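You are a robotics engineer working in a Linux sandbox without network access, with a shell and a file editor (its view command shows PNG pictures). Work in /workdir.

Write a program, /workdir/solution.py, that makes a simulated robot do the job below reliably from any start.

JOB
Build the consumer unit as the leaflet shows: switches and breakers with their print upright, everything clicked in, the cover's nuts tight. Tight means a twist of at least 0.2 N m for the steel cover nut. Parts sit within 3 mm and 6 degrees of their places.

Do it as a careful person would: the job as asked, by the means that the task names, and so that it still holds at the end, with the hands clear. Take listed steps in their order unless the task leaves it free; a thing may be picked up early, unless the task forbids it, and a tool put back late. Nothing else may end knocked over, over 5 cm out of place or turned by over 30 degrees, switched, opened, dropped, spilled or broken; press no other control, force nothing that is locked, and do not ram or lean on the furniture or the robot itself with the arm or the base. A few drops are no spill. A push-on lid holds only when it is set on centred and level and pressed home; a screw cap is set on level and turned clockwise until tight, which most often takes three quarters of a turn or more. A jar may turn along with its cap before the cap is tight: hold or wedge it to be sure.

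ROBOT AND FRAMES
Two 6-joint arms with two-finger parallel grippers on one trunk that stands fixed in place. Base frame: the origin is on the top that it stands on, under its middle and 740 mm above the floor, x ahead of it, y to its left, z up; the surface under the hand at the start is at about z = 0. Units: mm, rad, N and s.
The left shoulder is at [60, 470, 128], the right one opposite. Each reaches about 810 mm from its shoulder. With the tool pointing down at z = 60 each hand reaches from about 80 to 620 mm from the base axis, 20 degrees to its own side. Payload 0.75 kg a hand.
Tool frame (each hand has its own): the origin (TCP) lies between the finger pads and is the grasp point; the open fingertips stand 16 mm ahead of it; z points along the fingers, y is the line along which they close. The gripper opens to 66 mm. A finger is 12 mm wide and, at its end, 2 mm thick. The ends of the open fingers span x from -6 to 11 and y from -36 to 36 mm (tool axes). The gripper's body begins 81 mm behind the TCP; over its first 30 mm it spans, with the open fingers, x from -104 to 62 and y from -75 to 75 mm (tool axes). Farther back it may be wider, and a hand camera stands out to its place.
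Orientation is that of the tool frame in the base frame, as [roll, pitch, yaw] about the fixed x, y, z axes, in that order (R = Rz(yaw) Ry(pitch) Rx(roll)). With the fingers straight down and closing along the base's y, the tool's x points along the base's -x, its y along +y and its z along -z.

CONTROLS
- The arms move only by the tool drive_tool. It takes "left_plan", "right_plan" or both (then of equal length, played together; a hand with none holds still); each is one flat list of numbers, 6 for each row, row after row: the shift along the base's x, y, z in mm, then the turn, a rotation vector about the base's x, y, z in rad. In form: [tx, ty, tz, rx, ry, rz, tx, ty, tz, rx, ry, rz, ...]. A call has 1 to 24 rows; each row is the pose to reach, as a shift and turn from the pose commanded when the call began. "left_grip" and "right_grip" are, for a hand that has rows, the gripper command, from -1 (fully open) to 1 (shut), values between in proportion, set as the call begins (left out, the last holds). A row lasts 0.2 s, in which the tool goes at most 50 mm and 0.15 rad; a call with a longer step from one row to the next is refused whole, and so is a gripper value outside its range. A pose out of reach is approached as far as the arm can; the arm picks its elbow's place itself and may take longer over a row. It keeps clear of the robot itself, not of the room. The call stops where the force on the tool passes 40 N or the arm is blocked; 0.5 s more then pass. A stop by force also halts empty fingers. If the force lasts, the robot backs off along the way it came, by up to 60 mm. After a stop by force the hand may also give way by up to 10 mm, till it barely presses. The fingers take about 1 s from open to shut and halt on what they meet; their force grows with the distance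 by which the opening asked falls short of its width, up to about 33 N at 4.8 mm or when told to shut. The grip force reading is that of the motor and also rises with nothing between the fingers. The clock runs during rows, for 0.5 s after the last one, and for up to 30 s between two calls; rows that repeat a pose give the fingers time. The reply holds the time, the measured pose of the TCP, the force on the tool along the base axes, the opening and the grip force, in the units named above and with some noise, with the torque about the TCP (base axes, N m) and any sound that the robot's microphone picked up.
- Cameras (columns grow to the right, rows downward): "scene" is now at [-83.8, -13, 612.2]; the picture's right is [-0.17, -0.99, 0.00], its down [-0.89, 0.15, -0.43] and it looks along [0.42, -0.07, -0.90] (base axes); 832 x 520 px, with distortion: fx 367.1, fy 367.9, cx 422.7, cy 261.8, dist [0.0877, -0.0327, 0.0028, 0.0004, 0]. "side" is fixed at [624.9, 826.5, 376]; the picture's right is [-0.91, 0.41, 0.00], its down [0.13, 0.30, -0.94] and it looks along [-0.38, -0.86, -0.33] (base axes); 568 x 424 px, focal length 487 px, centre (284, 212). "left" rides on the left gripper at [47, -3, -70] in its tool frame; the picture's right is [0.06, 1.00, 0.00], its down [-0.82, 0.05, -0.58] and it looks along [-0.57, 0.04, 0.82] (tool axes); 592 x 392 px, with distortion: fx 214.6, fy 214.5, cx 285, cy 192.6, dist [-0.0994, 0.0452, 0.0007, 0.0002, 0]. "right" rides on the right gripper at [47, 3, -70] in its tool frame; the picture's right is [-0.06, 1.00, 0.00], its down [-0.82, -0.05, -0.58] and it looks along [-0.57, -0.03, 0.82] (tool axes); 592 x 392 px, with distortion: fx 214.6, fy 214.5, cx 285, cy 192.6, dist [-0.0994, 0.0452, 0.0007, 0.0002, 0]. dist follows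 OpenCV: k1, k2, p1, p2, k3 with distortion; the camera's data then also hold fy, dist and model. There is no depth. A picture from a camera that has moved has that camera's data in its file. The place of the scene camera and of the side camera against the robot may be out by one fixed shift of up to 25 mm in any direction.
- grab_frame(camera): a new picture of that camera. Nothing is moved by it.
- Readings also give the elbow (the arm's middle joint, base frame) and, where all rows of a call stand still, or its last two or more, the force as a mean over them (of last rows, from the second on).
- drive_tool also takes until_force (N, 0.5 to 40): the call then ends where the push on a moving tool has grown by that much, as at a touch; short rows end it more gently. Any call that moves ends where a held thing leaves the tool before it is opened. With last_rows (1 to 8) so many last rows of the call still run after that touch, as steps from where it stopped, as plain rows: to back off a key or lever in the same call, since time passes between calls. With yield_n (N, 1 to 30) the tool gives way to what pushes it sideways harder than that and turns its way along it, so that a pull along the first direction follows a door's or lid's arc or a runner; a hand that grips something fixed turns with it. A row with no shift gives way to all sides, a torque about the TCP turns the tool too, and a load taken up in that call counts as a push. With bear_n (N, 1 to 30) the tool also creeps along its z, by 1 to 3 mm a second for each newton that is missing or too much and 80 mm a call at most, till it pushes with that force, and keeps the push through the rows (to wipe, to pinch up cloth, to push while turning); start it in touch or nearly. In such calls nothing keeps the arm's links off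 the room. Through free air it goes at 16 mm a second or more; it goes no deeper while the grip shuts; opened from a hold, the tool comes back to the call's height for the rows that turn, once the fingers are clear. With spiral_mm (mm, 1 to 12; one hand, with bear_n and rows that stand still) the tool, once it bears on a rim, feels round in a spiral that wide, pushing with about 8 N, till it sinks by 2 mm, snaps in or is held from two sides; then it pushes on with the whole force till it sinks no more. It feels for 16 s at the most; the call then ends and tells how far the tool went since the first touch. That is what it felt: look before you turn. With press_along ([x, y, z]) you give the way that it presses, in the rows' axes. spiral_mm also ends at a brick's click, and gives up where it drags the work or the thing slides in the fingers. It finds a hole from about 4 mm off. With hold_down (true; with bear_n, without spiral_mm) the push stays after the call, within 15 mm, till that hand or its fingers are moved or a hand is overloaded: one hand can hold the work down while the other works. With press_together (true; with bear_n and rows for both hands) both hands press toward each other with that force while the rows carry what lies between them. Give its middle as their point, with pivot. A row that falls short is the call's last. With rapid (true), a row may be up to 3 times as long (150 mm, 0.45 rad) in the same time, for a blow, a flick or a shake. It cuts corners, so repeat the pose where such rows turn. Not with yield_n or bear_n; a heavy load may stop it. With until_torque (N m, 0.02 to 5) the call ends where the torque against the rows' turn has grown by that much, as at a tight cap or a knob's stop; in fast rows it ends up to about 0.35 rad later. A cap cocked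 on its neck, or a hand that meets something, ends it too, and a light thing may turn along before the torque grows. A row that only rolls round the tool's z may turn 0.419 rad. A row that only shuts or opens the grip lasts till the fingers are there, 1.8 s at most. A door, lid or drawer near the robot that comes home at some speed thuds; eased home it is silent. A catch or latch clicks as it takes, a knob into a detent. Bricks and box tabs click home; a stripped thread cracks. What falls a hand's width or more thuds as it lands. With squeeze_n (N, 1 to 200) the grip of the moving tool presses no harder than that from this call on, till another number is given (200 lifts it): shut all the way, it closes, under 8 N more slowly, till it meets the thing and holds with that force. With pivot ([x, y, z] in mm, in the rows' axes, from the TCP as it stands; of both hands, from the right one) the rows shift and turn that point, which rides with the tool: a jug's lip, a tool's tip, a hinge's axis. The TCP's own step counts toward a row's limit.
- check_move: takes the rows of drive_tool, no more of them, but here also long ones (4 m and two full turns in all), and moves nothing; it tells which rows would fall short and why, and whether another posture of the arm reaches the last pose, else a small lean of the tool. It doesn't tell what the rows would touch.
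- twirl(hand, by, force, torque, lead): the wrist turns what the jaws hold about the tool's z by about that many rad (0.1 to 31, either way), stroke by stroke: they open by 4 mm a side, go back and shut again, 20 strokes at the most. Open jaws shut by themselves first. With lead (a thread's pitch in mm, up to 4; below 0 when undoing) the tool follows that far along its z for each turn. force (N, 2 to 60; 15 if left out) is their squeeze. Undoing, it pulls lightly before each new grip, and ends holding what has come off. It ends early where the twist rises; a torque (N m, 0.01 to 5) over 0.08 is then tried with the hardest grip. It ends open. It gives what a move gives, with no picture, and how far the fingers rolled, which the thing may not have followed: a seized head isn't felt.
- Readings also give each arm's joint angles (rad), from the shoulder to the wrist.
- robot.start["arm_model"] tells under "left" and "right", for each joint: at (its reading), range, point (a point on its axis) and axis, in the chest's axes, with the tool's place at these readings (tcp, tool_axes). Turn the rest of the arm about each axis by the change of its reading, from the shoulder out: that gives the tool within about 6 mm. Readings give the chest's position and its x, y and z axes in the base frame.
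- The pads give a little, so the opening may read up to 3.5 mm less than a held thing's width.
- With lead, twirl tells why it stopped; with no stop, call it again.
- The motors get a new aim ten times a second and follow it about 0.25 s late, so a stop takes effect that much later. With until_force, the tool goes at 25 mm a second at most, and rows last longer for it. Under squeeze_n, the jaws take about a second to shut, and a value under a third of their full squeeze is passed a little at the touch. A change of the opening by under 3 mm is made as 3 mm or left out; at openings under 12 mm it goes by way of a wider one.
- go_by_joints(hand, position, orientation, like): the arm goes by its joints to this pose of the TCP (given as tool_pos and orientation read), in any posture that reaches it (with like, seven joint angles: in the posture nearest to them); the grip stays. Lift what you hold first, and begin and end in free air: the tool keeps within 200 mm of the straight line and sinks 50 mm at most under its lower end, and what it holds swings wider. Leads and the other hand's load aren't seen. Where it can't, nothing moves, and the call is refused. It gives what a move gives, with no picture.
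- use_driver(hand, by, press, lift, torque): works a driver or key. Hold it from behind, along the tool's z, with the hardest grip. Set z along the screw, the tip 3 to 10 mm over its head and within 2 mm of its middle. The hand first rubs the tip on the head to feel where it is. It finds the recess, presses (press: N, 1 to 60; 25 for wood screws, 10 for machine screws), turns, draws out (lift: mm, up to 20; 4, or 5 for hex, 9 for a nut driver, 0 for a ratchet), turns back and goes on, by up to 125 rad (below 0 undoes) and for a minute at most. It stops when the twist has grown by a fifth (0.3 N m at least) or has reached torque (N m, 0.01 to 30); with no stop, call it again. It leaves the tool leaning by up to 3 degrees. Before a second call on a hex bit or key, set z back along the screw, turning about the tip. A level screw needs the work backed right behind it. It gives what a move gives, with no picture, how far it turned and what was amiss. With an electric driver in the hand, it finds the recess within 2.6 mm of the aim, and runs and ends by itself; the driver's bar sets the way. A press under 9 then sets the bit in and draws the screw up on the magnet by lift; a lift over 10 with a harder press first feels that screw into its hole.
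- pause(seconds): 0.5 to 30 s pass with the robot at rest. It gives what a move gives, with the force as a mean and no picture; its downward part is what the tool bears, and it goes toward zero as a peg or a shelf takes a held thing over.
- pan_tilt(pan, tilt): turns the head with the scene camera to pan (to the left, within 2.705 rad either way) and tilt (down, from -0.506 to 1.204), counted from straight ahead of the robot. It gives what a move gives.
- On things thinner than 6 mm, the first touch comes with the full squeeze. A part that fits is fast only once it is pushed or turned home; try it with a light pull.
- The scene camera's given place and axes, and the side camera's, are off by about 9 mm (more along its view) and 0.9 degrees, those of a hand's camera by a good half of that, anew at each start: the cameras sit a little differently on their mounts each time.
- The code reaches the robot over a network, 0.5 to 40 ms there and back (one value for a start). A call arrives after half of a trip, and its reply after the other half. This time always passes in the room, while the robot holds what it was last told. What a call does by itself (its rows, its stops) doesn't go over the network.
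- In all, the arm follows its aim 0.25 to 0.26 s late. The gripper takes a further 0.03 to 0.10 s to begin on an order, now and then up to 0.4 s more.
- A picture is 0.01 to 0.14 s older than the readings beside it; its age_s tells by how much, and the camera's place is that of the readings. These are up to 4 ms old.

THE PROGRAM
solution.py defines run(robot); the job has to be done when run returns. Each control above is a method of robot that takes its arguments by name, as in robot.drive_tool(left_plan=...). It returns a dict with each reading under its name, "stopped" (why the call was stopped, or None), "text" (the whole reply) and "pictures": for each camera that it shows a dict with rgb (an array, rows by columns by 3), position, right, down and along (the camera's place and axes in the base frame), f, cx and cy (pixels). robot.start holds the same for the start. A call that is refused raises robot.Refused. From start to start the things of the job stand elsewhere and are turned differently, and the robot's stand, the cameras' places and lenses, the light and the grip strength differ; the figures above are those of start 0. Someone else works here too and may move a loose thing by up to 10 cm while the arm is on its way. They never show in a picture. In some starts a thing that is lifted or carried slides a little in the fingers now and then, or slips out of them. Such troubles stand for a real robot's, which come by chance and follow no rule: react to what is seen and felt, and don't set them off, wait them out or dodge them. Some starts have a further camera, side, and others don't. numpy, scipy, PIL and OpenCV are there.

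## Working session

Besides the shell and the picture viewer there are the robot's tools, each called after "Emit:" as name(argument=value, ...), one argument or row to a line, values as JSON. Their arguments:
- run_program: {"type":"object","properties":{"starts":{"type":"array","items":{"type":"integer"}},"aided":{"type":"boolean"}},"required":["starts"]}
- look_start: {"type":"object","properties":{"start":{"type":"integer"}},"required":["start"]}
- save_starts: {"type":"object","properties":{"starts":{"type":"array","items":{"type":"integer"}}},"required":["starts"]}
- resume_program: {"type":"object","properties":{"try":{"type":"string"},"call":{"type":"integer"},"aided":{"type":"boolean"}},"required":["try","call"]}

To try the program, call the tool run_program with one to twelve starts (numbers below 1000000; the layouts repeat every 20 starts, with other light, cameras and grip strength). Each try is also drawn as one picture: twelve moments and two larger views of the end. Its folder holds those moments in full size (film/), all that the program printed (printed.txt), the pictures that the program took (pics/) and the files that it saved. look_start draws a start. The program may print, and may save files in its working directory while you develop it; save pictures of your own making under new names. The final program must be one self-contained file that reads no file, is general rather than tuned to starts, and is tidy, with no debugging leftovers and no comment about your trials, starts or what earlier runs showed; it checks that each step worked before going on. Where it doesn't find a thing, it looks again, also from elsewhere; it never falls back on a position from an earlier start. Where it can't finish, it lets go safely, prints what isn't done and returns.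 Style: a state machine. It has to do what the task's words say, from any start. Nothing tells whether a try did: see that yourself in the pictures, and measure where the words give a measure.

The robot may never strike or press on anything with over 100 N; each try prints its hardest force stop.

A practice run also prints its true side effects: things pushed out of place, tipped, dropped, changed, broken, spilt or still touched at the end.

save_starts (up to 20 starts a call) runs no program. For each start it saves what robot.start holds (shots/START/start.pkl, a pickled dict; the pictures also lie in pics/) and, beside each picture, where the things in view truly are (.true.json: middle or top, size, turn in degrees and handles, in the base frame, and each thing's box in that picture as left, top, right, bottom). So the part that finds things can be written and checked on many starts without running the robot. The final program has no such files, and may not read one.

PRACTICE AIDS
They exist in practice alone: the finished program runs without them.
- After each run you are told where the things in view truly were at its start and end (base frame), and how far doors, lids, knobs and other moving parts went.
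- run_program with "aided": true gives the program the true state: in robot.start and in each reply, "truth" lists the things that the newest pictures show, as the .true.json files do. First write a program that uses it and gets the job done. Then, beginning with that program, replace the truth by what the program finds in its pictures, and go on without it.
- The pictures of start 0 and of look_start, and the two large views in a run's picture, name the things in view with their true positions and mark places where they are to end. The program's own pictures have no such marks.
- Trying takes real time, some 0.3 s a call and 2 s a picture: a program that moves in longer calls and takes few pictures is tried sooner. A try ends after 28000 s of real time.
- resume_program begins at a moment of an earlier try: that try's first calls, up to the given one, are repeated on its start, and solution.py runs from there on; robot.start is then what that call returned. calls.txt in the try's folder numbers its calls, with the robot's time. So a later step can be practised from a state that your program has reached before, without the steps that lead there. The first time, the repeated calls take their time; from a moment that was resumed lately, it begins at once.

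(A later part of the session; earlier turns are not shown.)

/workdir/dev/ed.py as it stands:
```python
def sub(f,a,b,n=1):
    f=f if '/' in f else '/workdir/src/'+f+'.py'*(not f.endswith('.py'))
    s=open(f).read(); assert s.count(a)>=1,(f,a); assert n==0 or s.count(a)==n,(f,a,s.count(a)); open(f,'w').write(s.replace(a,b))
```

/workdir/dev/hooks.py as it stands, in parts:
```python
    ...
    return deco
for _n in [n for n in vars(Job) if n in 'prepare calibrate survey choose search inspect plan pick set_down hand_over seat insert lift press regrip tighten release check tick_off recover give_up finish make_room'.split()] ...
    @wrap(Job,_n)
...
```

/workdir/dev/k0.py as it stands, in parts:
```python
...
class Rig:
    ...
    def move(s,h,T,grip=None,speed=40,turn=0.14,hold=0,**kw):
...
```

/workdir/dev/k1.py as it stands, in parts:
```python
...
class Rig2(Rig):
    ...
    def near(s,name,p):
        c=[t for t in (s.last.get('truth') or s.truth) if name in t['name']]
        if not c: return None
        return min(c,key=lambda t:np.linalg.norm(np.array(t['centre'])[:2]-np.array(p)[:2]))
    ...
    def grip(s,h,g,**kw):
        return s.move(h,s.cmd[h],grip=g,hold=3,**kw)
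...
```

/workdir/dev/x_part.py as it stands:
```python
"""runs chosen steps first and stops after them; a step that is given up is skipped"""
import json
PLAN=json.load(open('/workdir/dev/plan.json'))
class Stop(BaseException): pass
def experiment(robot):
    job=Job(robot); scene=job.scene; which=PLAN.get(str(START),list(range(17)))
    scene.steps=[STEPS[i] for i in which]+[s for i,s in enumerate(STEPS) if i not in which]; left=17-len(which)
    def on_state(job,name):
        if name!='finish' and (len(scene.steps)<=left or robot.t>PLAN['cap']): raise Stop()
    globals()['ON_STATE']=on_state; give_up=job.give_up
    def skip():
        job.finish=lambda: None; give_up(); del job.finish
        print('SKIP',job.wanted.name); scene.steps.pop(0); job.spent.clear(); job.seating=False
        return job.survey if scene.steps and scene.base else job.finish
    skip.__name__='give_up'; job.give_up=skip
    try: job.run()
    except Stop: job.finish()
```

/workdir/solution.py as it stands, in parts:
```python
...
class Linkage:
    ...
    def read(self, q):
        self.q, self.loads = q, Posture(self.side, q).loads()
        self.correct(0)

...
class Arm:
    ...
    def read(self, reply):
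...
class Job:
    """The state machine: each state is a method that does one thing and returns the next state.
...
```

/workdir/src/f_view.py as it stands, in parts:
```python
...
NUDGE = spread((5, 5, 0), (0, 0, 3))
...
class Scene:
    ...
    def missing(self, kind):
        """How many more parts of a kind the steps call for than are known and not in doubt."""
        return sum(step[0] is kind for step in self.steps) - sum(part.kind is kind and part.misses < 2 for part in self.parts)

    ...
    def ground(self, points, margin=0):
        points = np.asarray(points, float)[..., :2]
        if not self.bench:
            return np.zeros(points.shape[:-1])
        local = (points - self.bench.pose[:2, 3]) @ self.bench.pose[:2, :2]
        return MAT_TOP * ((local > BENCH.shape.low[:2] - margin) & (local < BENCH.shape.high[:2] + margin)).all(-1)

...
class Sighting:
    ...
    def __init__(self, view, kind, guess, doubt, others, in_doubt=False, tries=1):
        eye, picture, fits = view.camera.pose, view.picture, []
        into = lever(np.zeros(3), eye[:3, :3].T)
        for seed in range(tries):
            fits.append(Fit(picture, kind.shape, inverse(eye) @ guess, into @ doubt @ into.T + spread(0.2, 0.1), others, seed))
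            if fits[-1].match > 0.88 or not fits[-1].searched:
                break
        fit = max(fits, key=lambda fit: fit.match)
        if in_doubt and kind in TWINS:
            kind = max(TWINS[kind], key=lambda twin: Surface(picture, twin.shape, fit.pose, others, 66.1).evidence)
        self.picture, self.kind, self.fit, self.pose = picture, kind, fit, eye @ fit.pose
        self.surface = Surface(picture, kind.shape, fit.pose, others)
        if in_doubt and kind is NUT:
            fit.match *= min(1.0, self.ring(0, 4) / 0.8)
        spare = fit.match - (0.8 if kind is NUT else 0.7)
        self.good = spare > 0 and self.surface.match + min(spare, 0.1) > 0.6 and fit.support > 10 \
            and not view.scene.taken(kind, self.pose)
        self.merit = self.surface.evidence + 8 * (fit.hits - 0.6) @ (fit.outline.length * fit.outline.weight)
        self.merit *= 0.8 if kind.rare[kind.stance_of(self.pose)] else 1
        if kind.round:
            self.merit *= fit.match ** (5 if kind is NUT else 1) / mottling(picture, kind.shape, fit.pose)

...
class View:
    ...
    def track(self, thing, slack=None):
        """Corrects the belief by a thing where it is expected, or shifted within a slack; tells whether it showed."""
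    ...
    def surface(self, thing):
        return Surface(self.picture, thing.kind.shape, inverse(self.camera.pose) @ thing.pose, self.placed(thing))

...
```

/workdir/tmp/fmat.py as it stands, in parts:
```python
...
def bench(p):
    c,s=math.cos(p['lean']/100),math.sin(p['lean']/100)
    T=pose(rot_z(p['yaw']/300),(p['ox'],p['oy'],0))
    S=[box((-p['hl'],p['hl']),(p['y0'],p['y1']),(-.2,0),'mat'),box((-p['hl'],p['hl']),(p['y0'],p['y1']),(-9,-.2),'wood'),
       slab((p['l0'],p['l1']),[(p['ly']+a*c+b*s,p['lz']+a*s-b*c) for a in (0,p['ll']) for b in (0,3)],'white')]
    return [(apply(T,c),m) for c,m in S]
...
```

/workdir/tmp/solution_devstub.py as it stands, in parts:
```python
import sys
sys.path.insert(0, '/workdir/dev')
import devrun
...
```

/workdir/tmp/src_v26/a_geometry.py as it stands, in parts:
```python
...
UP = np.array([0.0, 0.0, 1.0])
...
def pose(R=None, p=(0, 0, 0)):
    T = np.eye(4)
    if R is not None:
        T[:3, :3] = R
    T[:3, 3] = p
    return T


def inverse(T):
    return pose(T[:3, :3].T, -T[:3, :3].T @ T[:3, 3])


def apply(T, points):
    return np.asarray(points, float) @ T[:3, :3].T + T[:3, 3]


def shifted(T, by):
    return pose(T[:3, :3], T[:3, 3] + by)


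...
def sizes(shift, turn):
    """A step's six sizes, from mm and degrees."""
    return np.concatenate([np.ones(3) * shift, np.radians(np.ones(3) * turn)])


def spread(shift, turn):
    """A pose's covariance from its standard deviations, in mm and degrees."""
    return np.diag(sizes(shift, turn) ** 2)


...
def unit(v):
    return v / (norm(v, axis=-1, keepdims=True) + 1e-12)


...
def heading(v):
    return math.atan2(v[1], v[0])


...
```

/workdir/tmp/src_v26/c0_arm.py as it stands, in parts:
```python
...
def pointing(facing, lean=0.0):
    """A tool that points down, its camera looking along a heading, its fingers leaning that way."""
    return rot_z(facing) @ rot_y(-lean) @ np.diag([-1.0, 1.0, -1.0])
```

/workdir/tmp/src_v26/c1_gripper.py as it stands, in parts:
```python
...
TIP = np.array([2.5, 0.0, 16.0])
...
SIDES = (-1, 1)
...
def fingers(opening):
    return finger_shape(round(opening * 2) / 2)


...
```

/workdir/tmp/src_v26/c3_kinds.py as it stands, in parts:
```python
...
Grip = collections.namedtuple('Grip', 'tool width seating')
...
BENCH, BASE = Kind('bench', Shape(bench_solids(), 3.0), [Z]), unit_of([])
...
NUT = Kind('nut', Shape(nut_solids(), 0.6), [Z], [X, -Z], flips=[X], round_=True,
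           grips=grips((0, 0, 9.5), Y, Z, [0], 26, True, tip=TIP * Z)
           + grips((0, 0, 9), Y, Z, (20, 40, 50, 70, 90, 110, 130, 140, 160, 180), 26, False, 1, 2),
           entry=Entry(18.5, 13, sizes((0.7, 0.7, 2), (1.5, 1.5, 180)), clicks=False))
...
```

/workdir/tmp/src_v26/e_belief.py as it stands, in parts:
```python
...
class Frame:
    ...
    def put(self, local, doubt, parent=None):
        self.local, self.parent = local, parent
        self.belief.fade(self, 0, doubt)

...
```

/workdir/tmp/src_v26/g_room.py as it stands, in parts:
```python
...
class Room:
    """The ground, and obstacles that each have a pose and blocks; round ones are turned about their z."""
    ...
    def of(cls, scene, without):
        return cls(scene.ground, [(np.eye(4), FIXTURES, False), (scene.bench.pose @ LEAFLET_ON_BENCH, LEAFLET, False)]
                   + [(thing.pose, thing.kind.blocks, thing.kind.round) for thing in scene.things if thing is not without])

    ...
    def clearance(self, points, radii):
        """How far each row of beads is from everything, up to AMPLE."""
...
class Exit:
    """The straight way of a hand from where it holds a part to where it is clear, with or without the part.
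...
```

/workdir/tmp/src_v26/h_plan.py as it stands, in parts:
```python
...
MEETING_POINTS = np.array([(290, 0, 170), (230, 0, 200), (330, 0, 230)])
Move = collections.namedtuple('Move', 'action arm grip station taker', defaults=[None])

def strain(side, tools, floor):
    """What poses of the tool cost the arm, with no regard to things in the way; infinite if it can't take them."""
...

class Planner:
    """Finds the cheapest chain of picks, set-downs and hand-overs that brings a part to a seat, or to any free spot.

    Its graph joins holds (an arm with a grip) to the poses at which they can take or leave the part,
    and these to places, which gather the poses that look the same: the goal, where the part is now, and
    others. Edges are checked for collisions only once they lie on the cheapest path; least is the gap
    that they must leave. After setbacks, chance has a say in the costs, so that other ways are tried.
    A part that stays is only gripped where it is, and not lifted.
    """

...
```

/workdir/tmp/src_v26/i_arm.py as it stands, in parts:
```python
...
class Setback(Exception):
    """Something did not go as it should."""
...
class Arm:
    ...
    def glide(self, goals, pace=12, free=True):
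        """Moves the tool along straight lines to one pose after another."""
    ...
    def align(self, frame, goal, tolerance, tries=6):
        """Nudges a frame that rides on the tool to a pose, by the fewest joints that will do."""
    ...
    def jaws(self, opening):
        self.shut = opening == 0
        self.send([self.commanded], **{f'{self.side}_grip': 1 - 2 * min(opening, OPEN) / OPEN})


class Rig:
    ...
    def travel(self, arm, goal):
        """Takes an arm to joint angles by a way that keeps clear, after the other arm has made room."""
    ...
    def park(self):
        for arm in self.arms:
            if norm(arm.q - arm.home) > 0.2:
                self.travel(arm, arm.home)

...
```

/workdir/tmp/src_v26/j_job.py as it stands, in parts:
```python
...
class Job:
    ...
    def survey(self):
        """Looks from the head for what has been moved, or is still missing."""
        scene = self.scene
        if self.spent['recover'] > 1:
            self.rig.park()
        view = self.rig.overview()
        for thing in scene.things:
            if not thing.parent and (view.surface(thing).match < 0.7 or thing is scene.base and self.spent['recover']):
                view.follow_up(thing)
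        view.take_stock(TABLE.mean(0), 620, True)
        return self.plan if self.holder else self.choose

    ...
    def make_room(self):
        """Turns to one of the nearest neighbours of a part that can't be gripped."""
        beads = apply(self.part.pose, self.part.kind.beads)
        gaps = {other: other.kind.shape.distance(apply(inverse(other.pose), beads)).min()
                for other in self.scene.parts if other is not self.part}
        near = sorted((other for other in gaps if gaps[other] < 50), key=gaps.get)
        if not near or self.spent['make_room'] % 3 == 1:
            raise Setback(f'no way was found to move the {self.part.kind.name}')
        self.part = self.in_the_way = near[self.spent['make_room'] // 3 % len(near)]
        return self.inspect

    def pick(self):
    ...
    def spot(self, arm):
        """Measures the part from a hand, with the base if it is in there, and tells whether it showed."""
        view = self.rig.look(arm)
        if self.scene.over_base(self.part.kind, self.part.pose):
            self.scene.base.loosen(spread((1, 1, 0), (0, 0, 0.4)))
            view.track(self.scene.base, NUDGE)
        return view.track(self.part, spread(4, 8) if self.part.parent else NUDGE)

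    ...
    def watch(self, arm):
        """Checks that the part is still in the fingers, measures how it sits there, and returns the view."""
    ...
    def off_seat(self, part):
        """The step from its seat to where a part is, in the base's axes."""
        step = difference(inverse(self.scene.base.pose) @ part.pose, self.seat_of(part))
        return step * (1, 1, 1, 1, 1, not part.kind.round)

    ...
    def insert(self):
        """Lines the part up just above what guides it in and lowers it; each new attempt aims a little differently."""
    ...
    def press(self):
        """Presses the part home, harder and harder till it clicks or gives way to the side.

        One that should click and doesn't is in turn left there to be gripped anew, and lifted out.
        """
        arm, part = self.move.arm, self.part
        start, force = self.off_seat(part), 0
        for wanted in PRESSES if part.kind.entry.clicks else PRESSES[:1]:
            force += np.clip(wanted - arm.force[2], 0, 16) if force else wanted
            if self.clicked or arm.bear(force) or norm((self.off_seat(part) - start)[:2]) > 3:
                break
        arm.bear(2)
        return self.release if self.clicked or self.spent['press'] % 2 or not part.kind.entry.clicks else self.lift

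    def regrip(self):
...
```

```bash
cd /workdir; export OMP_NUM_THREADS=1 OPENBLAS_NUM_THREADS=1; cat > tmp/e27.py <<'EOF'
import sys; sys.path.insert(0,'/workdir/dev')
from ed import sub
sub('j_job','''        One that should click and doesn't is in turn left there to be gripped anew, and lifted out.
''','''        One that stays high is lifted out; one that only fails to click is in turn left to be gripped anew, and lifted out.
''')
sub('j_job','''        return self.release if self.clicked or self.spent['press'] % 2 or not part.kind.entry.clicks else self.lift
''','''        if self.clicked or self.stays:
            return self.release
        self.watch(arm).track(self.scene.base, NUDGE)
        stuck = self.off_seat(part)[2] > 3 or part.kind.entry.clicks and self.spent['press'] % 2 == 0
        return self.lift if stuck else self.release
''')
sub('j_job','''        if self.spent['recover'] > 1:
            self.rig.park()
''','''        if not self.holder and any(scene.missing(kind) > 0 for kind, _ in scene.steps) or self.spent['recover'] > 1:
            self.rig.park()
''')
sub('f_view','''        spare = fit.match - (0.8 if kind is NUT else 0.7)
''','''        spare = fit.match - (0.8 if kind is NUT else 0.62 if not kind.entry and self.surface.share < 0.15 else 0.7)
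''')
sub('j_job','''        """Turns to one of the nearest neighbours of a part that can't be gripped."""
''','''        """For a part that can't be gripped, in turn: has another look, moves a neighbour, and pushes the part clear."""
''')
sub('j_job','''        if not near or self.spent['make_room'] % 3 == 1:
            raise Setback(f'no way was found to move the {self.part.kind.name}')
        self.part = self.in_the_way = near[self.spent['make_room'] // 3 % len(near)]
        return self.inspect
''','''        rounds, turn = divmod(self.spent['make_room'], 3)
        if turn == 2 and near:
            self.part = self.in_the_way = near[rounds % len(near)]
            return self.inspect
        self.move = turn != 1 and shove_for(self.scene, self.rig.arms, self.part)
        if not self.move:
            raise Setback(f'no way was found to move the {self.part.kind.name}')
        return self.shove

    def shove(self):
        """Pushes the part a little way with the shut fingers."""
        (_, arm, grip, way_in, _), part = self.move, self.part
        self.rig.travel(arm, way_in.path[-1])
        arm.jaws(0)
        if self.spot(arm):
            tool = part.pose @ grip.tool
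            push = SHOVE * unit(tool[:3, 1] * (1, 1, 0))
            arm.glide([shifted(tool, 4 * UP)])
            arm.align(arm.tool, shifted(tool, 4 * UP), sizes((2, 2, 1), 3), 3)
            part.put(shifted(part.pose, 0.7 * push), spread((8, 8, 1), (1, 1, 10)))
            arm.glide([tool, shifted(tool, push)], 4, False)
            arm.glide([shifted(tool, push / 2 + 50 * UP)], 8, False)
        return self.inspect
''')
sub('h_plan','''class Planner:
''','''def shove_for(scene, arms, part):
    """The push along one of a part's axes that gains it the most room, or None; the fingers push along their y."""
    room, beads, moves = Room.of(scene, part), apply(part.pose, part.kind.beads), []
    bottom = beads[:, 2].min()
    walls = Room(lambda points: -np.inf, room.obstacles + [(scene.bench.pose, BENCH.blocks, False)] * int(bottom < 3))
    for axis, sign, arm in itertools.product(part.pose[:3, :3].T, SIDES, arms):
        R = pointing(heading(axis) + sign * pi / 2)
        tip = part.middle + R[:, 1] * (((beads - part.middle) @ R[:, 1] - 0.4 * (beads[:, 2] - bottom)).min() - 3)
        tool = pose(R, (*tip[:2], max(scene.ground(tip) - 1, bottom + 3)) - R @ TIP)
        ways = [Exit(room, arm.side, part.kind, part.pose, shifted(tool, by * R[:, 1]), 0, False) for by in (0, SHOVE)]
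        gap = walls.clearance(beads[None] + SHOVE * R[:, 1], np.zeros(len(beads)))[0]
        if abs(axis[2]) < 0.5 and gap > 8 and min(way.tightest for way in ways) > -1.5:
            moves.append((strain(arm.side, tool[None], 0)[0] - gap / 5,
                          Move('shove', arm, Grip(inverse(part.pose) @ tool, 0, np.inf), ways[0])))
    return min(moves, key=lambda move: move[0])[1] if moves else None


class Planner:
''')
sub('h_plan','''Move = collections''','''SHOVE = 34.0
Move = collections''')
EOF
python3 tmp/e27.py; sed -i "s/finish make_room'/finish make_room shove'/" dev/hooks.py; cat dev/mk.py; cat dev/plan.json; cat tmp/solution_devstub.py | head -40; grep -n "^11\b\|layout 11\|start 11" -A22 tmp/truth.txt | head -40
```

```text
"""loads the src parts as one namespace"""
import glob,sys,pickle,os,re
sys.path.insert(0,'/workdir/dev')
def source(upto='z'):
    return ''.join(open(f).read() for f in sorted(glob.glob('/workdir/src/*.py')) if os.path.basename(f)[0]<=upto)
def load_src(ns,upto='z'):
    for f in sorted(glob.glob('/workdir/src/*.py')):
        if os.path.basename(f)[0]<=upto: exec(compile(open(f).read(),f,'exec'),ns)
def load(run):
    import cv2,numpy as np
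    L=pickle.load(open(f'/workdir/runs/{run}/log.pkl','rb'))
    for e in L: e['pic']['rgb']=cv2.imdecode(np.frombuffer(e['pic']['rgb'],np.uint8),1)[...,::-1].copy()
    return L
def overlay(pic,fits,sc=2,crop=None,pad=25):
    import cv2,numpy as np
    im=cv2.resize(np.clip(pic.rgb,0,255).astype(np.uint8),None,fx=sc,fy=sc,interpolation=cv2.INTER_CUBIC); allp=[]
    for f in fits:
        o=f.outline
        if not len(o): continue
        px=pic.project(o.points@f.pose[:3,:3].T+f.pose[:3,3]); allp.append(px)
        hits=getattr(f,'hits',np.zeros(len(px)))
        if len(hits)!=len(px): hits=np.zeros(len(px))
        for p,hh,w in zip(px,hits,o.weight):
            c=((0,255,0) if w>.5 else (0,220,255)) if hh>.5 else (255,0,255)
            cv2.circle(im,tuple(np.round(((p+.5)*sc-.5)*8).astype(int)),7,c,-1,cv2.LINE_AA,3)
    if crop=='auto' and allp:
        a=np.vstack(allp); lo=np.maximum(a.min(0)-pad,0); hi=a.max(0)+pad; crop=(*lo,*hi)
    if crop is not None and crop!='auto': im=im[int(crop[1]*sc):int(crop[3]*sc),int(crop[0]*sc):int(crop[2]*sc)]
    return im
def replies(run):
    out=[]; f=open(f'/workdir/runs/{run}/replies.pkl','rb')
    while True:
        try: out.append(pickle.load(f))
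        except Exception: return out
{"cap":2150}
import sys
sys.path.insert(0, '/workdir/dev')
import devrun
def run(robot):
    devrun.main(robot, '/workdir/dev/x_part.py', 13000)
188:--- start 11
189-   black trip switch [506.0, 333.0, 27.0] [35.0, 82.0, 74.0] 12.0 90 [9.0, 44.0] 
190-   blue breaker [360.0, 174.0, 46.0] [17.0, 82.0, 74.0] -90.0 0 [9.0, 83.0] 
191-   blue breaker [360.0, 324.0, 46.0] [17.0, 82.0, 74.0] -90.0 0 [9.0, 83.0] 
192-   blue neutral bar [192.0, 99.0, 6.0] [80.0, 12.0, 25.0] -91.0 90 [0.0, 12.0] 
193-   cable grommet [193.0, 278.0, 13.0] [28.0, 28.0, 21.0] 54.0 24 [-5.0, 30.0] 
194-   cable grommet [250.0, 348.0, 20.0] [28.0, 28.0, 21.0] 156.0 0 [9.0, 30.0] 
195-   consumer unit base [404.0, -52.0, 52.0] [280.0, 160.0, 85.0] 78.0 0 [9.0, 94.0] 
196-   green breaker [360.0, 274.0, 46.0] [17.0, 82.0, 74.0] -90.0 0 [9.0, 83.0] 
197-   green breaker [485.0, 179.0, 46.0] [17.0, 82.0, 74.0] -90.0 0 [9.0, 83.0] 
198-   green earth bar [211.0, -26.0, 15.0] [80.0, 12.0, 25.0] 120.0 90 [9.0, 21.0] 
199-   grey blanking module [357.0, -231.0, 18.0] [17.0, 82.0, 66.0] 98.0 90 [9.0, 26.0] 
200-   orange busbar [271.0, -156.0, 16.0] [124.0, 12.0, 14.0] -90.0 0 [9.0, 23.0] 
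201-   red main switch [581.0, 216.0, 27.0] [35.0, 82.0, 74.0] 175.0 90 [9.0, 44.0] 
202-   white front cover [441.0, -403.0, 43.0] [280.0, 160.0, 68.0] 0.0 0 [9.0, 77.0] 
203-   yellow breaker [360.0, 224.0, 46.0] [17.0, 82.0, 74.0] -90.0 0 [9.0, 83.0] 
204-   yellow breaker [361.0, 124.0, 46.0] [17.0, 82.0, 74.0] -90.0 0 [9.0, 83.0] 
205---- start 12
206-   black trip switch [233.0, 240.0, 27.0] [35.0, 82.0, 74.0] -177.0 90 [9.0, 44.0] 
207-   blue breaker [371.0, 304.0, 46.0] [17.0, 82.0, 74.0] -91.0 0 [9.0, 83.0] 
208-   blue breaker [373.0, 454.0, 46.0] [17.0, 82.0, 74.0] -91.0 0 [9.0, 83.0] 
209-   blue neutral bar [200.0, 42.0, 13.0] [80.0, 12.0, 25.0] -21.0 93 [-1.0, 26.0] 
210-   cable grommet [294.0, 17.0, 20.0] [28.0, 28.0, 21.0] -95.0 0 [9.0, 30.0] 
```

```bash
cd /workdir; export OMP_NUM_THREADS=1 OPENBLAS_NUM_THREADS=1; python3 - <<'EOF'
import sys; sys.path.insert(0,'/workdir/dev')
from ed import sub
sub('j_job',"self.move = turn != 1 and shove_for(self.scene, self.rig.arms, self.part)","self.move = None if turn == 1 else shove_for(self.scene, self.rig.arms, self.part)")
EOF
cat dev/devrun.py dev/x_part.py; RECOVER=1 timeout 300 python3 dev/mock.py 11; grep -n -B3 -A12 "== shove" tmp/mock11.txt | head -60
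```

```text
"""dev wrapper: runs the src with logging; solution.py is a stub while developing"""
import os,sys,time,pickle,traceback,re
os.environ['OMP_NUM_THREADS']=os.environ['OPENBLAS_NUM_THREADS']='1'
sys.path.insert(0,'/workdir/dev')
import mk,watch
class Rec:
    def __init__(s,robot,f):
        s._r=robot; s.Refused=robot.Refused; s.start=robot.start; s.f=f; s.n=0; s.last=robot.start; s.truth=robot.start.get('truth'); s.t=robot.start.get('t',0); s.dump('start',{},robot.start)
    def dump(s,name,args,reply):
        if s.f is None: return
        r=dict(reply); r['pictures']={c:{k:v for k,v in p.items() if k!='rgb'} for c,p in reply.get('pictures',{}).items()}
        pickle.dump((name,args,r),s.f); s.f.flush()
    def __getattr__(s,name):
        def call(**a):
            try: r=getattr(s._r,name)(**a)
            except s.Refused as e:
                s.dump(name,a,{'refused':str(e)}); raise
            s.n+=1; s.dump(name,a,r); s.truth=r.get('truth') or s.truth
            if 't' in r: s.last=r; s.t=r['t']
            return r
        return call
def main(robot,script,seconds=4000):
    watch.watchdog(seconds); real=sys.stdout; sys.stdout=open('out.txt','w',buffering=1); t=time.process_time()
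    ns={'START':int(re.search(r'start(\d+)',os.getcwd()).group(1))}
    try:
        open('src.py','w').write(mk.source()); exec(compile(mk.source(),'src.py','exec'),ns)
        ns['ROBOT']=Rec(robot,open('replies.pkl','wb'))
        for f in ('/workdir/dev/hooks.py',script):
            open('dev_'+os.path.basename(f),'w').write(open(f).read()); exec(compile(open(f).read(),f,'exec'),ns)
        ns['experiment'](ns['ROBOT'])
    except Exception: traceback.print_exc(file=sys.stdout)
    finally:
        print('END cpu %.0f'%(time.process_time()-t)); sys.stdout.flush(); sys.stdout=real
"""runs chosen steps first and stops after them; a step that is given up is skipped"""
import json
PLAN=json.load(open('/workdir/dev/plan.json'))
class Stop(BaseException): pass
def experiment(robot):
    job=Job(robot); scene=job.scene; which=PLAN.get(str(START),list(range(17)))
    scene.steps=[STEPS[i] for i in which]+[s for i,s in enumerate(STEPS) if i not in which]; left=17-len(which)
    def on_state(job,name):
        if name!='finish' and (len(scene.steps)<=left or robot.t>PLAN['cap']): raise Stop()
    globals()['ON_STATE']=on_state; give_up=job.give_up
    def skip():
        job.finish=lambda: None; give_up(); del job.finish
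        print('SKIP',job.wanted.name); scene.steps.pop(0); job.spent.clear(); job.seating=False
        return job.survey if scene.steps and scene.base else job.finish
    skip.__name__='give_up'; job.give_up=skip
    try: job.run()
    except Stop: job.finish()
11 t1096 calls 504 pics 240 cpu 40  | grom pL11 dL9 pR0 SR0  | grom pL7 SL9  | busb pR15 SR15  | eart pR30 hR48 SL0  | neut pL3 hL54 SR15  | main pL15 dL15 pL30 dL60 pR0 SR0  | main SR0 <SKIP trip switch>  | yell pL0 dL0 pR0 SR0  | yell pL0 dL1 pR15 SR15  | blue pL30 SL31  | blue pL30 SL30  | gree pL0 dL0 pL30 SL30  | gree pL15 SL15  | blan pR0 dR0 pR30 dR60 pL15 SL15  | cove pR0 SR0  | nut pR5 SR0  | nut pR2 dR0 pL0 SL0 
```

```bash
cd /workdir; cp solution.py tmp/solution_v26.py; cat > dev/x_shove.py <<'EOF'
exec(open('/workdir/dev/x_part.py').read())
_nm=Job.next_move
def _next(self,seat):
    if not self.spent['shove'] and not self.holder and self.part.kind is self.wanted and self.spent['make_room']<4:
        print('   planner alone:',bool(_nm(self,seat))); 
        if self.spent['make_room']==0: self.spent['make_room']=2
        return None
    return _nm(self,seat)
Job.next_move=_next
EOF
echo '{"cap":600,"11":[4],"31":[4],"12":[4,0]}' > dev/plan.json; sed 's/x_part.py/x_shove.py/' tmp/solution_devstub.py > solution.py; cat solution.py
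```

```text
import sys
sys.path.insert(0, '/workdir/dev')
import devrun
def run(robot):
    devrun.main(robot, '/workdir/dev/x_shove.py', 13000)
```

Emit:
run_program(
  starts=[11,31],
  aided=true,
)

```text
start 11: the program ran to its end; ended at 128 s after 70 calls; force stops 0; side effects: none; picture: runs/027_start11/film.png
truly, at the start (base frame, mm): consumer unit base middle [404.0, -52.0, 52.0], turned 78.0 degrees; orange busbar middle [271.0, -156.0, 16.0], turned -90.0 degrees; white front cover middle [441.0, -403.0, 43.0], turned 0.0 degrees; cable grommet middle [250.0, 348.0, 20.0], turned 156.0 degrees; cable grommet middle [193.0, 278.0, 13.0], turned 54.0 degrees; blue neutral bar middle [192.0, 99.0, 6.0], turned -91.0 degrees; green earth bar middle [211.0, -26.0, 15.0], turned 120.0 degrees; red main switch middle [581.0, 216.0, 27.0], turned 175.0 degrees; black trip switch middle [506.0, 333.0, 27.0], turned 12.0 degrees; yellow breaker middle [360.0, 224.0, 46.0], turned -90.0 degrees; yellow breaker middle [361.0, 124.0, 46.0], turned -90.0 degrees; blue breaker middle [360.0, 324.0, 46.0], turned -90.0 degrees; blue breaker middle [360.0, 174.0, 46.0], turned -90.0 degrees; green breaker middle [360.0, 274.0, 46.0], turned -90.0 degrees; green breaker middle [485.0, 179.0, 46.0], turned -90.0 degrees; grey blanking module middle [357.0, -231.0, 18.0], turned 98.0 degrees
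truly, at the end (base frame, mm): consumer unit base middle [404.0, -52.0, 52.0], turned 78.0 degrees; orange busbar middle [271.0, -156.0, 16.0], turned -90.0 degrees; white front cover middle [441.0, -403.0, 43.0], turned 0.0 degrees; cable grommet middle [250.0, 348.0, 20.0], turned 156.0 degrees; cable grommet middle [193.0, 278.0, 13.0], turned 54.0 degrees; blue neutral bar middle [337.0, -93.0, 26.0], turned 78.0 degrees; green earth bar middle [211.0, -26.0, 15.0], turned 120.0 degrees; red main switch middle [581.0, 216.0, 27.0], turned 176.0 degrees; black trip switch middle [506.0, 333.0, 27.0], turned 12.0 degrees; yellow breaker middle [360.0, 224.0, 46.0], turned -90.0 degrees; yellow breaker middle [361.0, 124.0, 46.0], turned -90.0 degrees; blue breaker middle [360.0, 324.0, 46.0], turned -90.0 degrees; blue breaker middle [360.0, 174.0, 46.0], turned -90.0 degrees; green breaker middle [360.0, 274.0, 46.0], turned -90.0 degrees; green breaker middle [485.0, 179.0, 46.0], turned -90.0 degrees; grey blanking module middle [357.0, -231.0, 18.0], turned 99.0 degrees

start 31: the program ran to its end; ended at 127 s after 69 calls; force stops 0; side effects: none; picture: runs/027_start31/film.png
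truly, at the start (base frame, mm): consumer unit base middle [404.0, -52.0, 52.0], turned 78.0 degrees; orange busbar middle [271.0, -156.0, 16.0], turned -90.0 degrees; white front cover middle [441.0, -403.0, 43.0], turned 0.0 degrees; cable grommet middle [250.0, 348.0, 20.0], turned 156.0 degrees; cable grommet middle [193.0, 278.0, 13.0], turned 54.0 degrees; blue neutral bar middle [192.0, 99.0, 6.0], turned -91.0 degrees; green earth bar middle [211.0, -26.0, 15.0], turned 120.0 degrees; red main switch middle [581.0, 216.0, 27.0], turned 175.0 degrees; black trip switch middle [506.0, 333.0, 27.0], turned 12.0 degrees; yellow breaker middle [360.0, 224.0, 46.0], turned -90.0 degrees; yellow breaker middle [361.0, 124.0, 46.0], turned -90.0 degrees; blue breaker middle [360.0, 324.0, 46.0], turned -90.0 degrees; blue breaker middle [360.0, 174.0, 46.0], turned -90.0 degrees; green breaker middle [360.0, 274.0, 46.0], turned -90.0 degrees; green breaker middle [485.0, 179.0, 46.0], turned -90.0 degrees; grey blanking module middle [357.0, -231.0, 18.0], turned 98.0 degrees
truly, at the end (base frame, mm): consumer unit base middle [404.0, -52.0, 52.0], turned 78.0 degrees; orange busbar middle [271.0, -156.0, 16.0], turned -90.0 degrees; white front cover middle [441.0, -403.0, 43.0], turned 0.0 degrees; cable grommet middle [250.0, 348.0, 20.0], turned 156.0 degrees; cable grommet middle [193.0, 278.0, 13.0], turned 54.0 degrees; blue neutral bar middle [337.0, -93.0, 26.0], turned -102.0 degrees; green earth bar middle [211.0, -26.0, 15.0], turned 120.0 degrees; red main switch middle [581.0, 216.0, 27.0], turned 176.0 degrees; black trip switch middle [506.0, 333.0, 27.0], turned 12.0 degrees; yellow breaker middle [360.0, 224.0, 46.0], turned -90.0 degrees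; yellow breaker middle [361.0, 124.0, 46.0], turned -90.0 degrees; blue breaker middle [360.0, 324.0, 46.0], turned -90.0 degrees; blue breaker middle [360.0, 174.0, 46.0], turned -90.0 degrees; green breaker middle [360.0, 274.0, 46.0], turned -90.0 degrees; green breaker middle [485.0, 179.0, 46.0], turned -90.0 degrees; grey blanking module middle [357.0, -231.0, 18.0], turned 99.0 degrees
```

```bash
cd /workdir; for s in 11 31; do echo "--- $s"; grep -n -A45 "== inspect" runs/027_start$s/out.txt | cut -c1-190 | head -62; done
```

```text
--- 11
31:== inspect  #9 t24 neutral bar
32-   adopt #11 neutral bar m0.93 c0.85 n114 [194.8 102.8   6.3] err[2.8 3.8 0.3] tilt 97/90
33-== plan  #11 t27 neutral bar
34-   planner alone: True
35-== make_room  #11 t27 neutral bar
36-== shove  #11 t27 neutral bar
37-   shut 0.0
38-   track #15 neutral  m0.99 c0.93 n113 [-3.0 -3.4 -0.3|-3.2 -0.1 -1.3] err[ 4.8  3.7 -0.2] tilt 95/90
39-   align [-0.7 0.0 -1.1|0.0 0.0 0.0] -> [-0.2 -0.1 -1.1|0.1 0.2 -0.1] 3 nudges
40:== inspect  #21 t51 neutral bar
41-   adopt #24 neutral bar m0.95 c0.86 n175 [167.5 102.5   6.0] err[3.5 4.5 0.0] tilt 90/90
42-== plan  #24 t55 neutral bar
43-   -> pick left grip z [ 0.3 -1.0  0.0] w 25 tilt 15 at [168.0 137.1  20.7] tight 4.5 q [ -69.0    5.0  129.0  -10.0   32.0 -150.0]
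44-== pick  #24 t55 neutral bar
45-   track #26 neutral  m0.89 c0.92 n116 [0.5 2.1 0.8|0.3 -0.2 0.1] err[2.3 5.5 0.0] tilt 90/90
46-   track #29 neutral  m0.92 c0.91 n191 [-0.0 1.0 -0.3|-0.0 -0.2 0.2] err[2.7 5.5 0.1] tilt 90/90
47-   align [0.3 -0.9 1.1|0.3 0.0 0.0] -> [0.3 -0.9 1.1|0.3 0.0 0.0] 0 nudges
48-   track #31 neutral  m0.90 c0.91 n210 [-0.1 -0.1 -0.1|-0.2 0.0 0.5] err[2.7 5.6 0.1] tilt 90/90
49-   align [1.4 -0.2 -2.6|-0.0 -0.2 0.3] -> [-0.7 0.3 0.9|-0.2 -0.9 0.2] 1 nudges
50-   shut 23.9
51-   track #35 neutral  m0.90 c0.88 n183 [1.5 3.5 0.3|1.4 0.5 1.8] err[4.2 5.2 2.3] tilt 92/90
52-== plan  #35 t71 neutral bar
53-   -> hand_over left grip z [ 0.2 -1.0  0.0] w 25 tilt 46 at [193.2   2.5 214.2] tight 11.8 q [-74.0  -2.0 107.0   1.0  29.0 107.0]
54-== hand_over  #35 t71 neutral bar
55-   track #38 neutral  m0.91 c0.91 n152 [0.4 1.8 -0.3|4.9 -0.0 1.9] err[7.2 8.3 3.5] tilt 53/46
56-   track #40 neutral  m0.92 c0.75 n237 [-1.3 -6.7 2.2|-5.5 0.6 -3.2] err[7.2 5.9 3.1] tilt 48/46
57-   track #43 neutral  m0.85 c0.77 n229 [-0.5 -0.6 0.3|-0.3 -0.1 -0.2] err[6.8 6.0 3.5] tilt 48/46
58-   align [-0.8 -1.1 0.7|-0.3 -0.1 -0.3] -> [-0.8 -1.1 0.7|-0.3 -0.1 -0.3] 0 nudges
59-   track #45 neutral  m0.91 c0.78 n250 [-0.1 -0.7 0.4|0.3 -0.1 -0.2] err[5.8 5.6 2.7] tilt 48/46
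60-   align [-0.9 0.3 -2.5|0.2 0.0 -0.5] -> [1.0 0.7 -0.7|-0.1 0.6 -0.0] 4 nudges
61-   shut 10.9
62-   track #53 neutral  m0.91 c0.81 n264 [-0.1 0.2 0.2|0.3 -0.1 -0.4] err[5.3 5.7 3.6] tilt 48/46
63-== plan  #53 t98 neutral bar
64-   -> seat right grip z [-0.0 -0.0 -1.0] w 12 tilt 1 at [344.7 -86.7  38.7] tight 5.7 q [ 54.0  30.0  83.0  -1.0  67.0 -25.0]
65-== seat  #53 t98 neutral bar
66-   track #57 neutral  m0.82 c0.78 n263 [0.8 -0.3 -0.5|-1.1 -1.0 0.2] err[ 5.2  5.4 -1.4] tilt 2/1
67-   track #57 base m0.95 c0.99 n396 [-0.6 0.8 -0.7|0.2 -0.2 -0.2] err[ 5.8  5.3 -0.2] tilt 0/0
68-== insert  #58 t112 neutral bar
69-   track #59 neutral  m0.83 c0.77 n262 [-0.1 -0.1 0.0|-0.4 0.2 -0.0] err[ 5.6  5.4 -1.2] tilt 0/1
70-   track #59 base m0.93 c0.98 n396 [0.1 0.7 -0.3|-0.2 -0.1 0.1] err[ 5.0  5.0 -0.3] tilt 0/0
71-   align [0.4 -0.4 3.0|-0.2 0.4 -0.2] -> [-0.3 0.2 -0.1|0.0 0.8 -0.2] 1 nudges
72-   lower [1.2 -0.1 3.1|-0.2 -0.3 -0.3] read [1.0 1.1 9.3]
73-   track #63 neutral  m0.85 c0.75 n250 [-1.3 0.1 0.8|0.3 2.0 0.1] err[5.2 3.8 0.6] tilt 2/1
74-   track #63 base m0.92 c0.98 n424 [0.0 0.1 -0.1|-0.1 0.0 0.1] err[ 4.9  5.0 -0.3] tilt 0/0
75-   is_in True [-0.1 -0.0 1.6|0.2 1.6 -0.2] TRUE in base [-53.8  56.0   5.3] tilt 1 yaw 78.0 base [404.0, -52.0, 52.0] 78.0
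76-== press  #63 t116 neutral bar
77-   bear 20 read [ 3.8  3.4 21.6] |22| moved [-0.1 -0.1 -0.5] 
78-   !! #65 drive_tool  ['heard: snap']
79-   bear 26 read [ 0.0 -1.0 25.0] |25| moved [-0.3 -0.4 -1.0] 
80-   bear 2 read [-1.2 -2.1  3.1] |4| moved [-0.2  0.0  0.1] 
81-== release  #66 t120 neutral bar
82-== check  #68 t123 neutral bar
83-   track #69 base m0.94 c0.98 n403 [-0.1 -0.1 0.1|0.1 -0.0 -0.0] err[ 5.1  4.9 -0.3] tilt 0/0
84-   track #69 neutral  m0.88 c0.73 n169 [0.7 1.0 -1.3|2.0 -0.7 0.0] err[ 5.7  4.1 -1.0] tilt 2/0
85-== tick_off  #69 t123 
--- 31
31:== inspect  #9 t25 neutral bar
32-   adopt #11 neutral bar m0.89 c0.89 n109 [193.0 100.8   5.9] err[ 1.0  1.8 -0.1] tilt 94/90
33-== plan  #11 t28 neutral bar
34-   planner alone: True
35-== make_room  #11 t28 neutral bar
36-== shove  #11 t28 neutral bar
37-   shut 0.0
38-   track #15 neutral  m0.97 c0.83 n119 [-3.2 -4.0 0.6|-5.9 0.0 -1.1] err[ 3.8  1.5 -0.6] tilt 90/90
39-   align [-0.2 1.3 -2.3|-0.1 -0.1 0.1] -> [-0.3 1.4 -2.2|0.8 0.7 0.5] 3 nudges
40:== inspect  #21 t54 neutral bar
41-   adopt #24 neutral bar m0.93 c0.89 n219 [166.6 103.0   6.1] err[2.6 4.0 0.1] tilt 90/90
42-== plan  #24 t59 neutral bar
43-   -> pick left grip z [-0.3 -1.0  0.0] w 25 tilt 15 at [166.4  68.5  21.2] tight 5.0 q [-77.0  30.0  89.0   4.0  75.0  12.0]
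44-== pick  #24 t59 neutral bar
45-   track #26 neutral  m0.91 c0.95 n171 [1.5 3.0 0.0|0.6 0.0 0.2] err[2.8 1.9 0.2] tilt 90/90
46-   track #29 neutral  m0.89 c0.97 n277 [-0.0 0.7 0.3|1.9 -0.1 -0.3] err[3.4 2.0 0.0] tilt 91/90
47-   align [0.2 0.7 1.3|1.7 -0.2 0.6] -> [0.2 0.7 1.3|1.7 -0.2 0.6] 0 nudges
48-   track #31 neutral  m0.90 c0.96 n300 [-0.0 -0.3 -0.4|0.7 0.1 -0.4] err[ 3.9  1.8 -0.0] tilt 91/90
49-   align [0.7 0.7 -4.2|0.3 -0.5 0.1] -> [0.0 0.6 -0.5|0.3 0.1 -0.0] 5 nudges
50-   shut 23.9
51-   track #39 neutral  m0.95 c0.96 n266 [0.2 0.6 0.6|-0.3 -0.6 -2.9] err[4.5 1.4 1.2] tilt 90/90
52-== plan  #39 t80 neutral bar
53-   -> hand_over left grip z [-0.2 -1.0 -0.0] w 25 tilt 42 at [262.3  -0.2 222.3] tight 9.8 q [-54.0  13.0  85.0 -39.0  61.0 -31.0]
54-== hand_over  #39 t80 neutral bar
55-   track #41 neutral  m0.88 c0.94 n240 [-0.1 0.6 0.1|0.9 -0.1 -0.7] err[8.0 3.6 2.7] tilt 49/48
56-   track #44 neutral  m0.89 c0.75 n226 [-7.1 -4.7 0.5|-1.3 0.3 2.4] err[6.5 2.8 1.7] tilt 49/48
57-   track #47 neutral  m0.88 c0.73 n275 [0.1 -0.3 0.5|0.6 -0.4 -0.0] err[5.9 2.6 1.8] tilt 49/48
58-   align [0.8 0.2 0.9|-0.4 -0.0 0.0] -> [0.8 0.2 0.9|-0.4 -0.0 0.0] 0 nudges
59-   track #49 neutral  m0.85 c0.73 n309 [-0.2 -0.2 0.4|0.3 -0.1 -0.1] err[5.8 2.3 2.0] tilt 49/48
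60-   align [0.4 -0.9 -2.2|-0.3 -0.1 0.2] -> [-0.5 -0.7 -0.4|-0.2 -0.3 -0.3] 1 nudges
61-   shut 10.9
62-   track #54 neutral  m0.84 c0.77 n288 [-0.1 0.3 0.4|0.5 -0.1 -0.2] err[5.6 1.6 2.4] tilt 50/48
63-== plan  #54 t101 neutral bar
64-   -> seat right grip z [-0.0 -0.0 -1.0] w 12 tilt 1 at [341.6 -89.8  38.7] tight 5.6 q [ 53.0  29.0  85.0   1.0  66.0 -23.0]
65-== seat  #54 t101 neutral bar
66-   track #57 neutral  m0.90 c0.77 n293 [0.0 -0.1 0.1|-0.2 0.1 0.1] err[3.6 0.4 0.7] tilt 0/1
67-   track #57 base m0.93 c0.99 n357 [-1.9 -1.0 0.5|0.5 -0.1 -0.5] err[ 5.2 -0.3 -0.3] tilt 0/0
68-== insert  #58 t112 neutral bar
69-   track #59 neutral  m0.86 c0.79 n290 [0.0 0.0 -0.0|0.1 -0.1 -0.0] err[ 3.3  1.5 -0.2] tilt 0/2
70-   track #59 base m0.89 c0.98 n368 [-0.1 0.4 -0.1|-0.1 -0.1 -0.0] err[ 4.9 -0.4 -0.3] tilt 0/0
71-   align [0.8 -0.6 2.6|0.2 -0.1 0.1] -> [-0.4 -0.7 -0.8|0.1 -0.1 0.1] 1 nudges
72-   lower [-0.7 0.3 3.8|0.3 0.0 0.0] read [-0.3 -0.7  8.2]
73-   track #63 neutral  m0.86 c0.79 n270 [-0.2 0.0 -0.1|0.1 0.3 -0.1] err[3.7 1.7 0.3] tilt 0/1
74-   track #63 base m0.86 c0.99 n390 [0.2 -0.1 -0.2|0.1 0.1 0.0] err[ 5.0 -0.3 -0.3] tilt 0/0
75-   is_in True [0.7 -0.3 1.2|-0.5 -0.4 -0.1] TRUE in base [-53.8  56.0   5.3] tilt 1 yaw -102.0 base [404.0, -52.0, 52.0] 78.0
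76-== press  #63 t116 neutral bar
77-   !! #64 drive_tool  ['heard: snap']
78-   bear 20 read [ 0.7  0.3 17.1] |17| moved [-0.6 -0.4 -1.7] 
79-   bear 2 read [ 0.0 -1.0  3.0] |3| moved [-0.1  0.1  0.1] 
80-== release  #65 t119 neutral bar
81-== check  #67 t123 neutral bar
82-   track #68 base m0.93 c0.99 n400 [-0.1 -0.1 0.2|-0.0 0.1 -0.0] err[ 5.0 -0.3 -0.3] tilt 0/0
83-   track #68 neutral  m0.86 c0.69 n189 [0.6 -0.6 -1.4|-0.5 -2.0 0.4] err[ 3.9  1.1 -1.2] tilt 2/0
84-== tick_off  #68 t123 
85-   BUILT neutral bar [-0.6 0.6 -1.4|0.5 2.0 0.4] TRUE in base [-54.0  57.0   4.3] tilt 0 yaw -102.0 base [404.0, -52.0, 52.0] 78.0
```

```bash
cd /workdir; cp tmp/solution_v26.py solution.py; cat dev/off.py; cat runs/026_start204/printed.txt; ls runs/026_start204/pics | grep -v json | tail -70 | tr '\n' ' '; ls -t tmp/*.py | head -12
```

```text
"""offline helpers on a run's saved pictures"""
import sys,json,glob,os,pickle,cv2,numpy as np
sys.path.insert(0,'/workdir/dev'); import mk,tp
ns={}; mk.load_src(ns); globals().update(ns)
def shot_of(run,name):
    run=run if '_' in run else '026_start'+run
    p=glob.glob(f'/workdir/runs/{run}/pics/{name}*.png')[0]
    s=json.load(open(p[:-4]+'.json')); s['rgb']=cv2.imread(p)[...,::-1].copy(); s['name']=os.path.basename(p)[:-4]; return s
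def gains_of(shot):
    c=Camera(Belief(),'x',np.eye(4),spread(1,1)); pic=Picture(shot)
    px=np.mgrid[:pic.width:3,:pic.height:3].reshape(2,-1).T; c.balance(pic.colours(px[pic.usable(px)])); return c.gains
def rel(A,B): 
    d=difference(inverse(A)@B,np.eye(4)); return np.round(np.r_[d[:3],np.degrees(d[3:])],1)
def pic_of(shot,opening=None,gains=None):
    pic=Picture(shot,gains_of(shot) if gains is None else gains); tool=None
    if opening is not None:
        s=1 if 'left' in shot['name'] else -1
        R=Rotation.from_matrix(np.column_stack([[.06*s,1,0],[-.82,.05*s,-.58],[-.57,.035*s,.82]])).as_matrix()
        tool=find_fingers(pic,opening,inverse(pose(R,(47,-3*s,-70)))).pose
        pic.blank_out(pic.covered([apply(tool,c) for c,_ in finger_solids(opening)],3))
    return pic,tool
Setback at 37 s: the grommet is not where it was
Setback at 161 s: the grommet is not home
Setback at 221 s: the grommet is not home
Setback at 410 s: the busbar is not home
Not done: busbar, earth bar, neutral bar, main switch, trip switch, yellow breaker, yellow breaker, blue breaker, blue breaker, green breaker, green breaker, blanking module, cover, nut, nut
247_right.png 248_scene.png 251_right.png 254_left.png 257_left.png 260_left.png 264_left.png 266_left.png 268_left.png 273_left.png 277_left.png 283_left.png 284_scene.png 287_left.png 290_right.png 294_left.png 296_scene.png 298_left.png 300_left.png 302_left.png 304_left.png 306_left.png 308_left.png 310_left.png 314_right.png 316_right.png 319_left.png 322_right.png 326_left.png 328_left.png 330_left.png 333_right.png 335_right.png 338_right.png 340_scene.png 342_left.png 344_left.png 346_left.png 348_left.png 350_left.png 352_left.png 354_left.png 357_right.png 360_right.png 363_left.png 366_right.png 369_left.png 371_left.png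 374_left.png 377_right.png 379_right.png 381_right.png 383_scene.png 385_left.png 387_left.png 389_left.png 391_left.png 393_left.png 395_left.png 397_left.png 400_right.png 403_right.png 406_left.png 409_right.png 412_left.png 414_left.png 416_left.png 420_right.png 422_right.png 424_right.png tmp/solution_v26.py
tmp/e27.py
tmp/cv.py
tmp/gk.py
tmp/gj.py
tmp/gi.py
tmp/ph2.py
tmp/gv.py
tmp/gm.py
tmp/gr2.py
tmp/gr.py
tmp/gq.py
```

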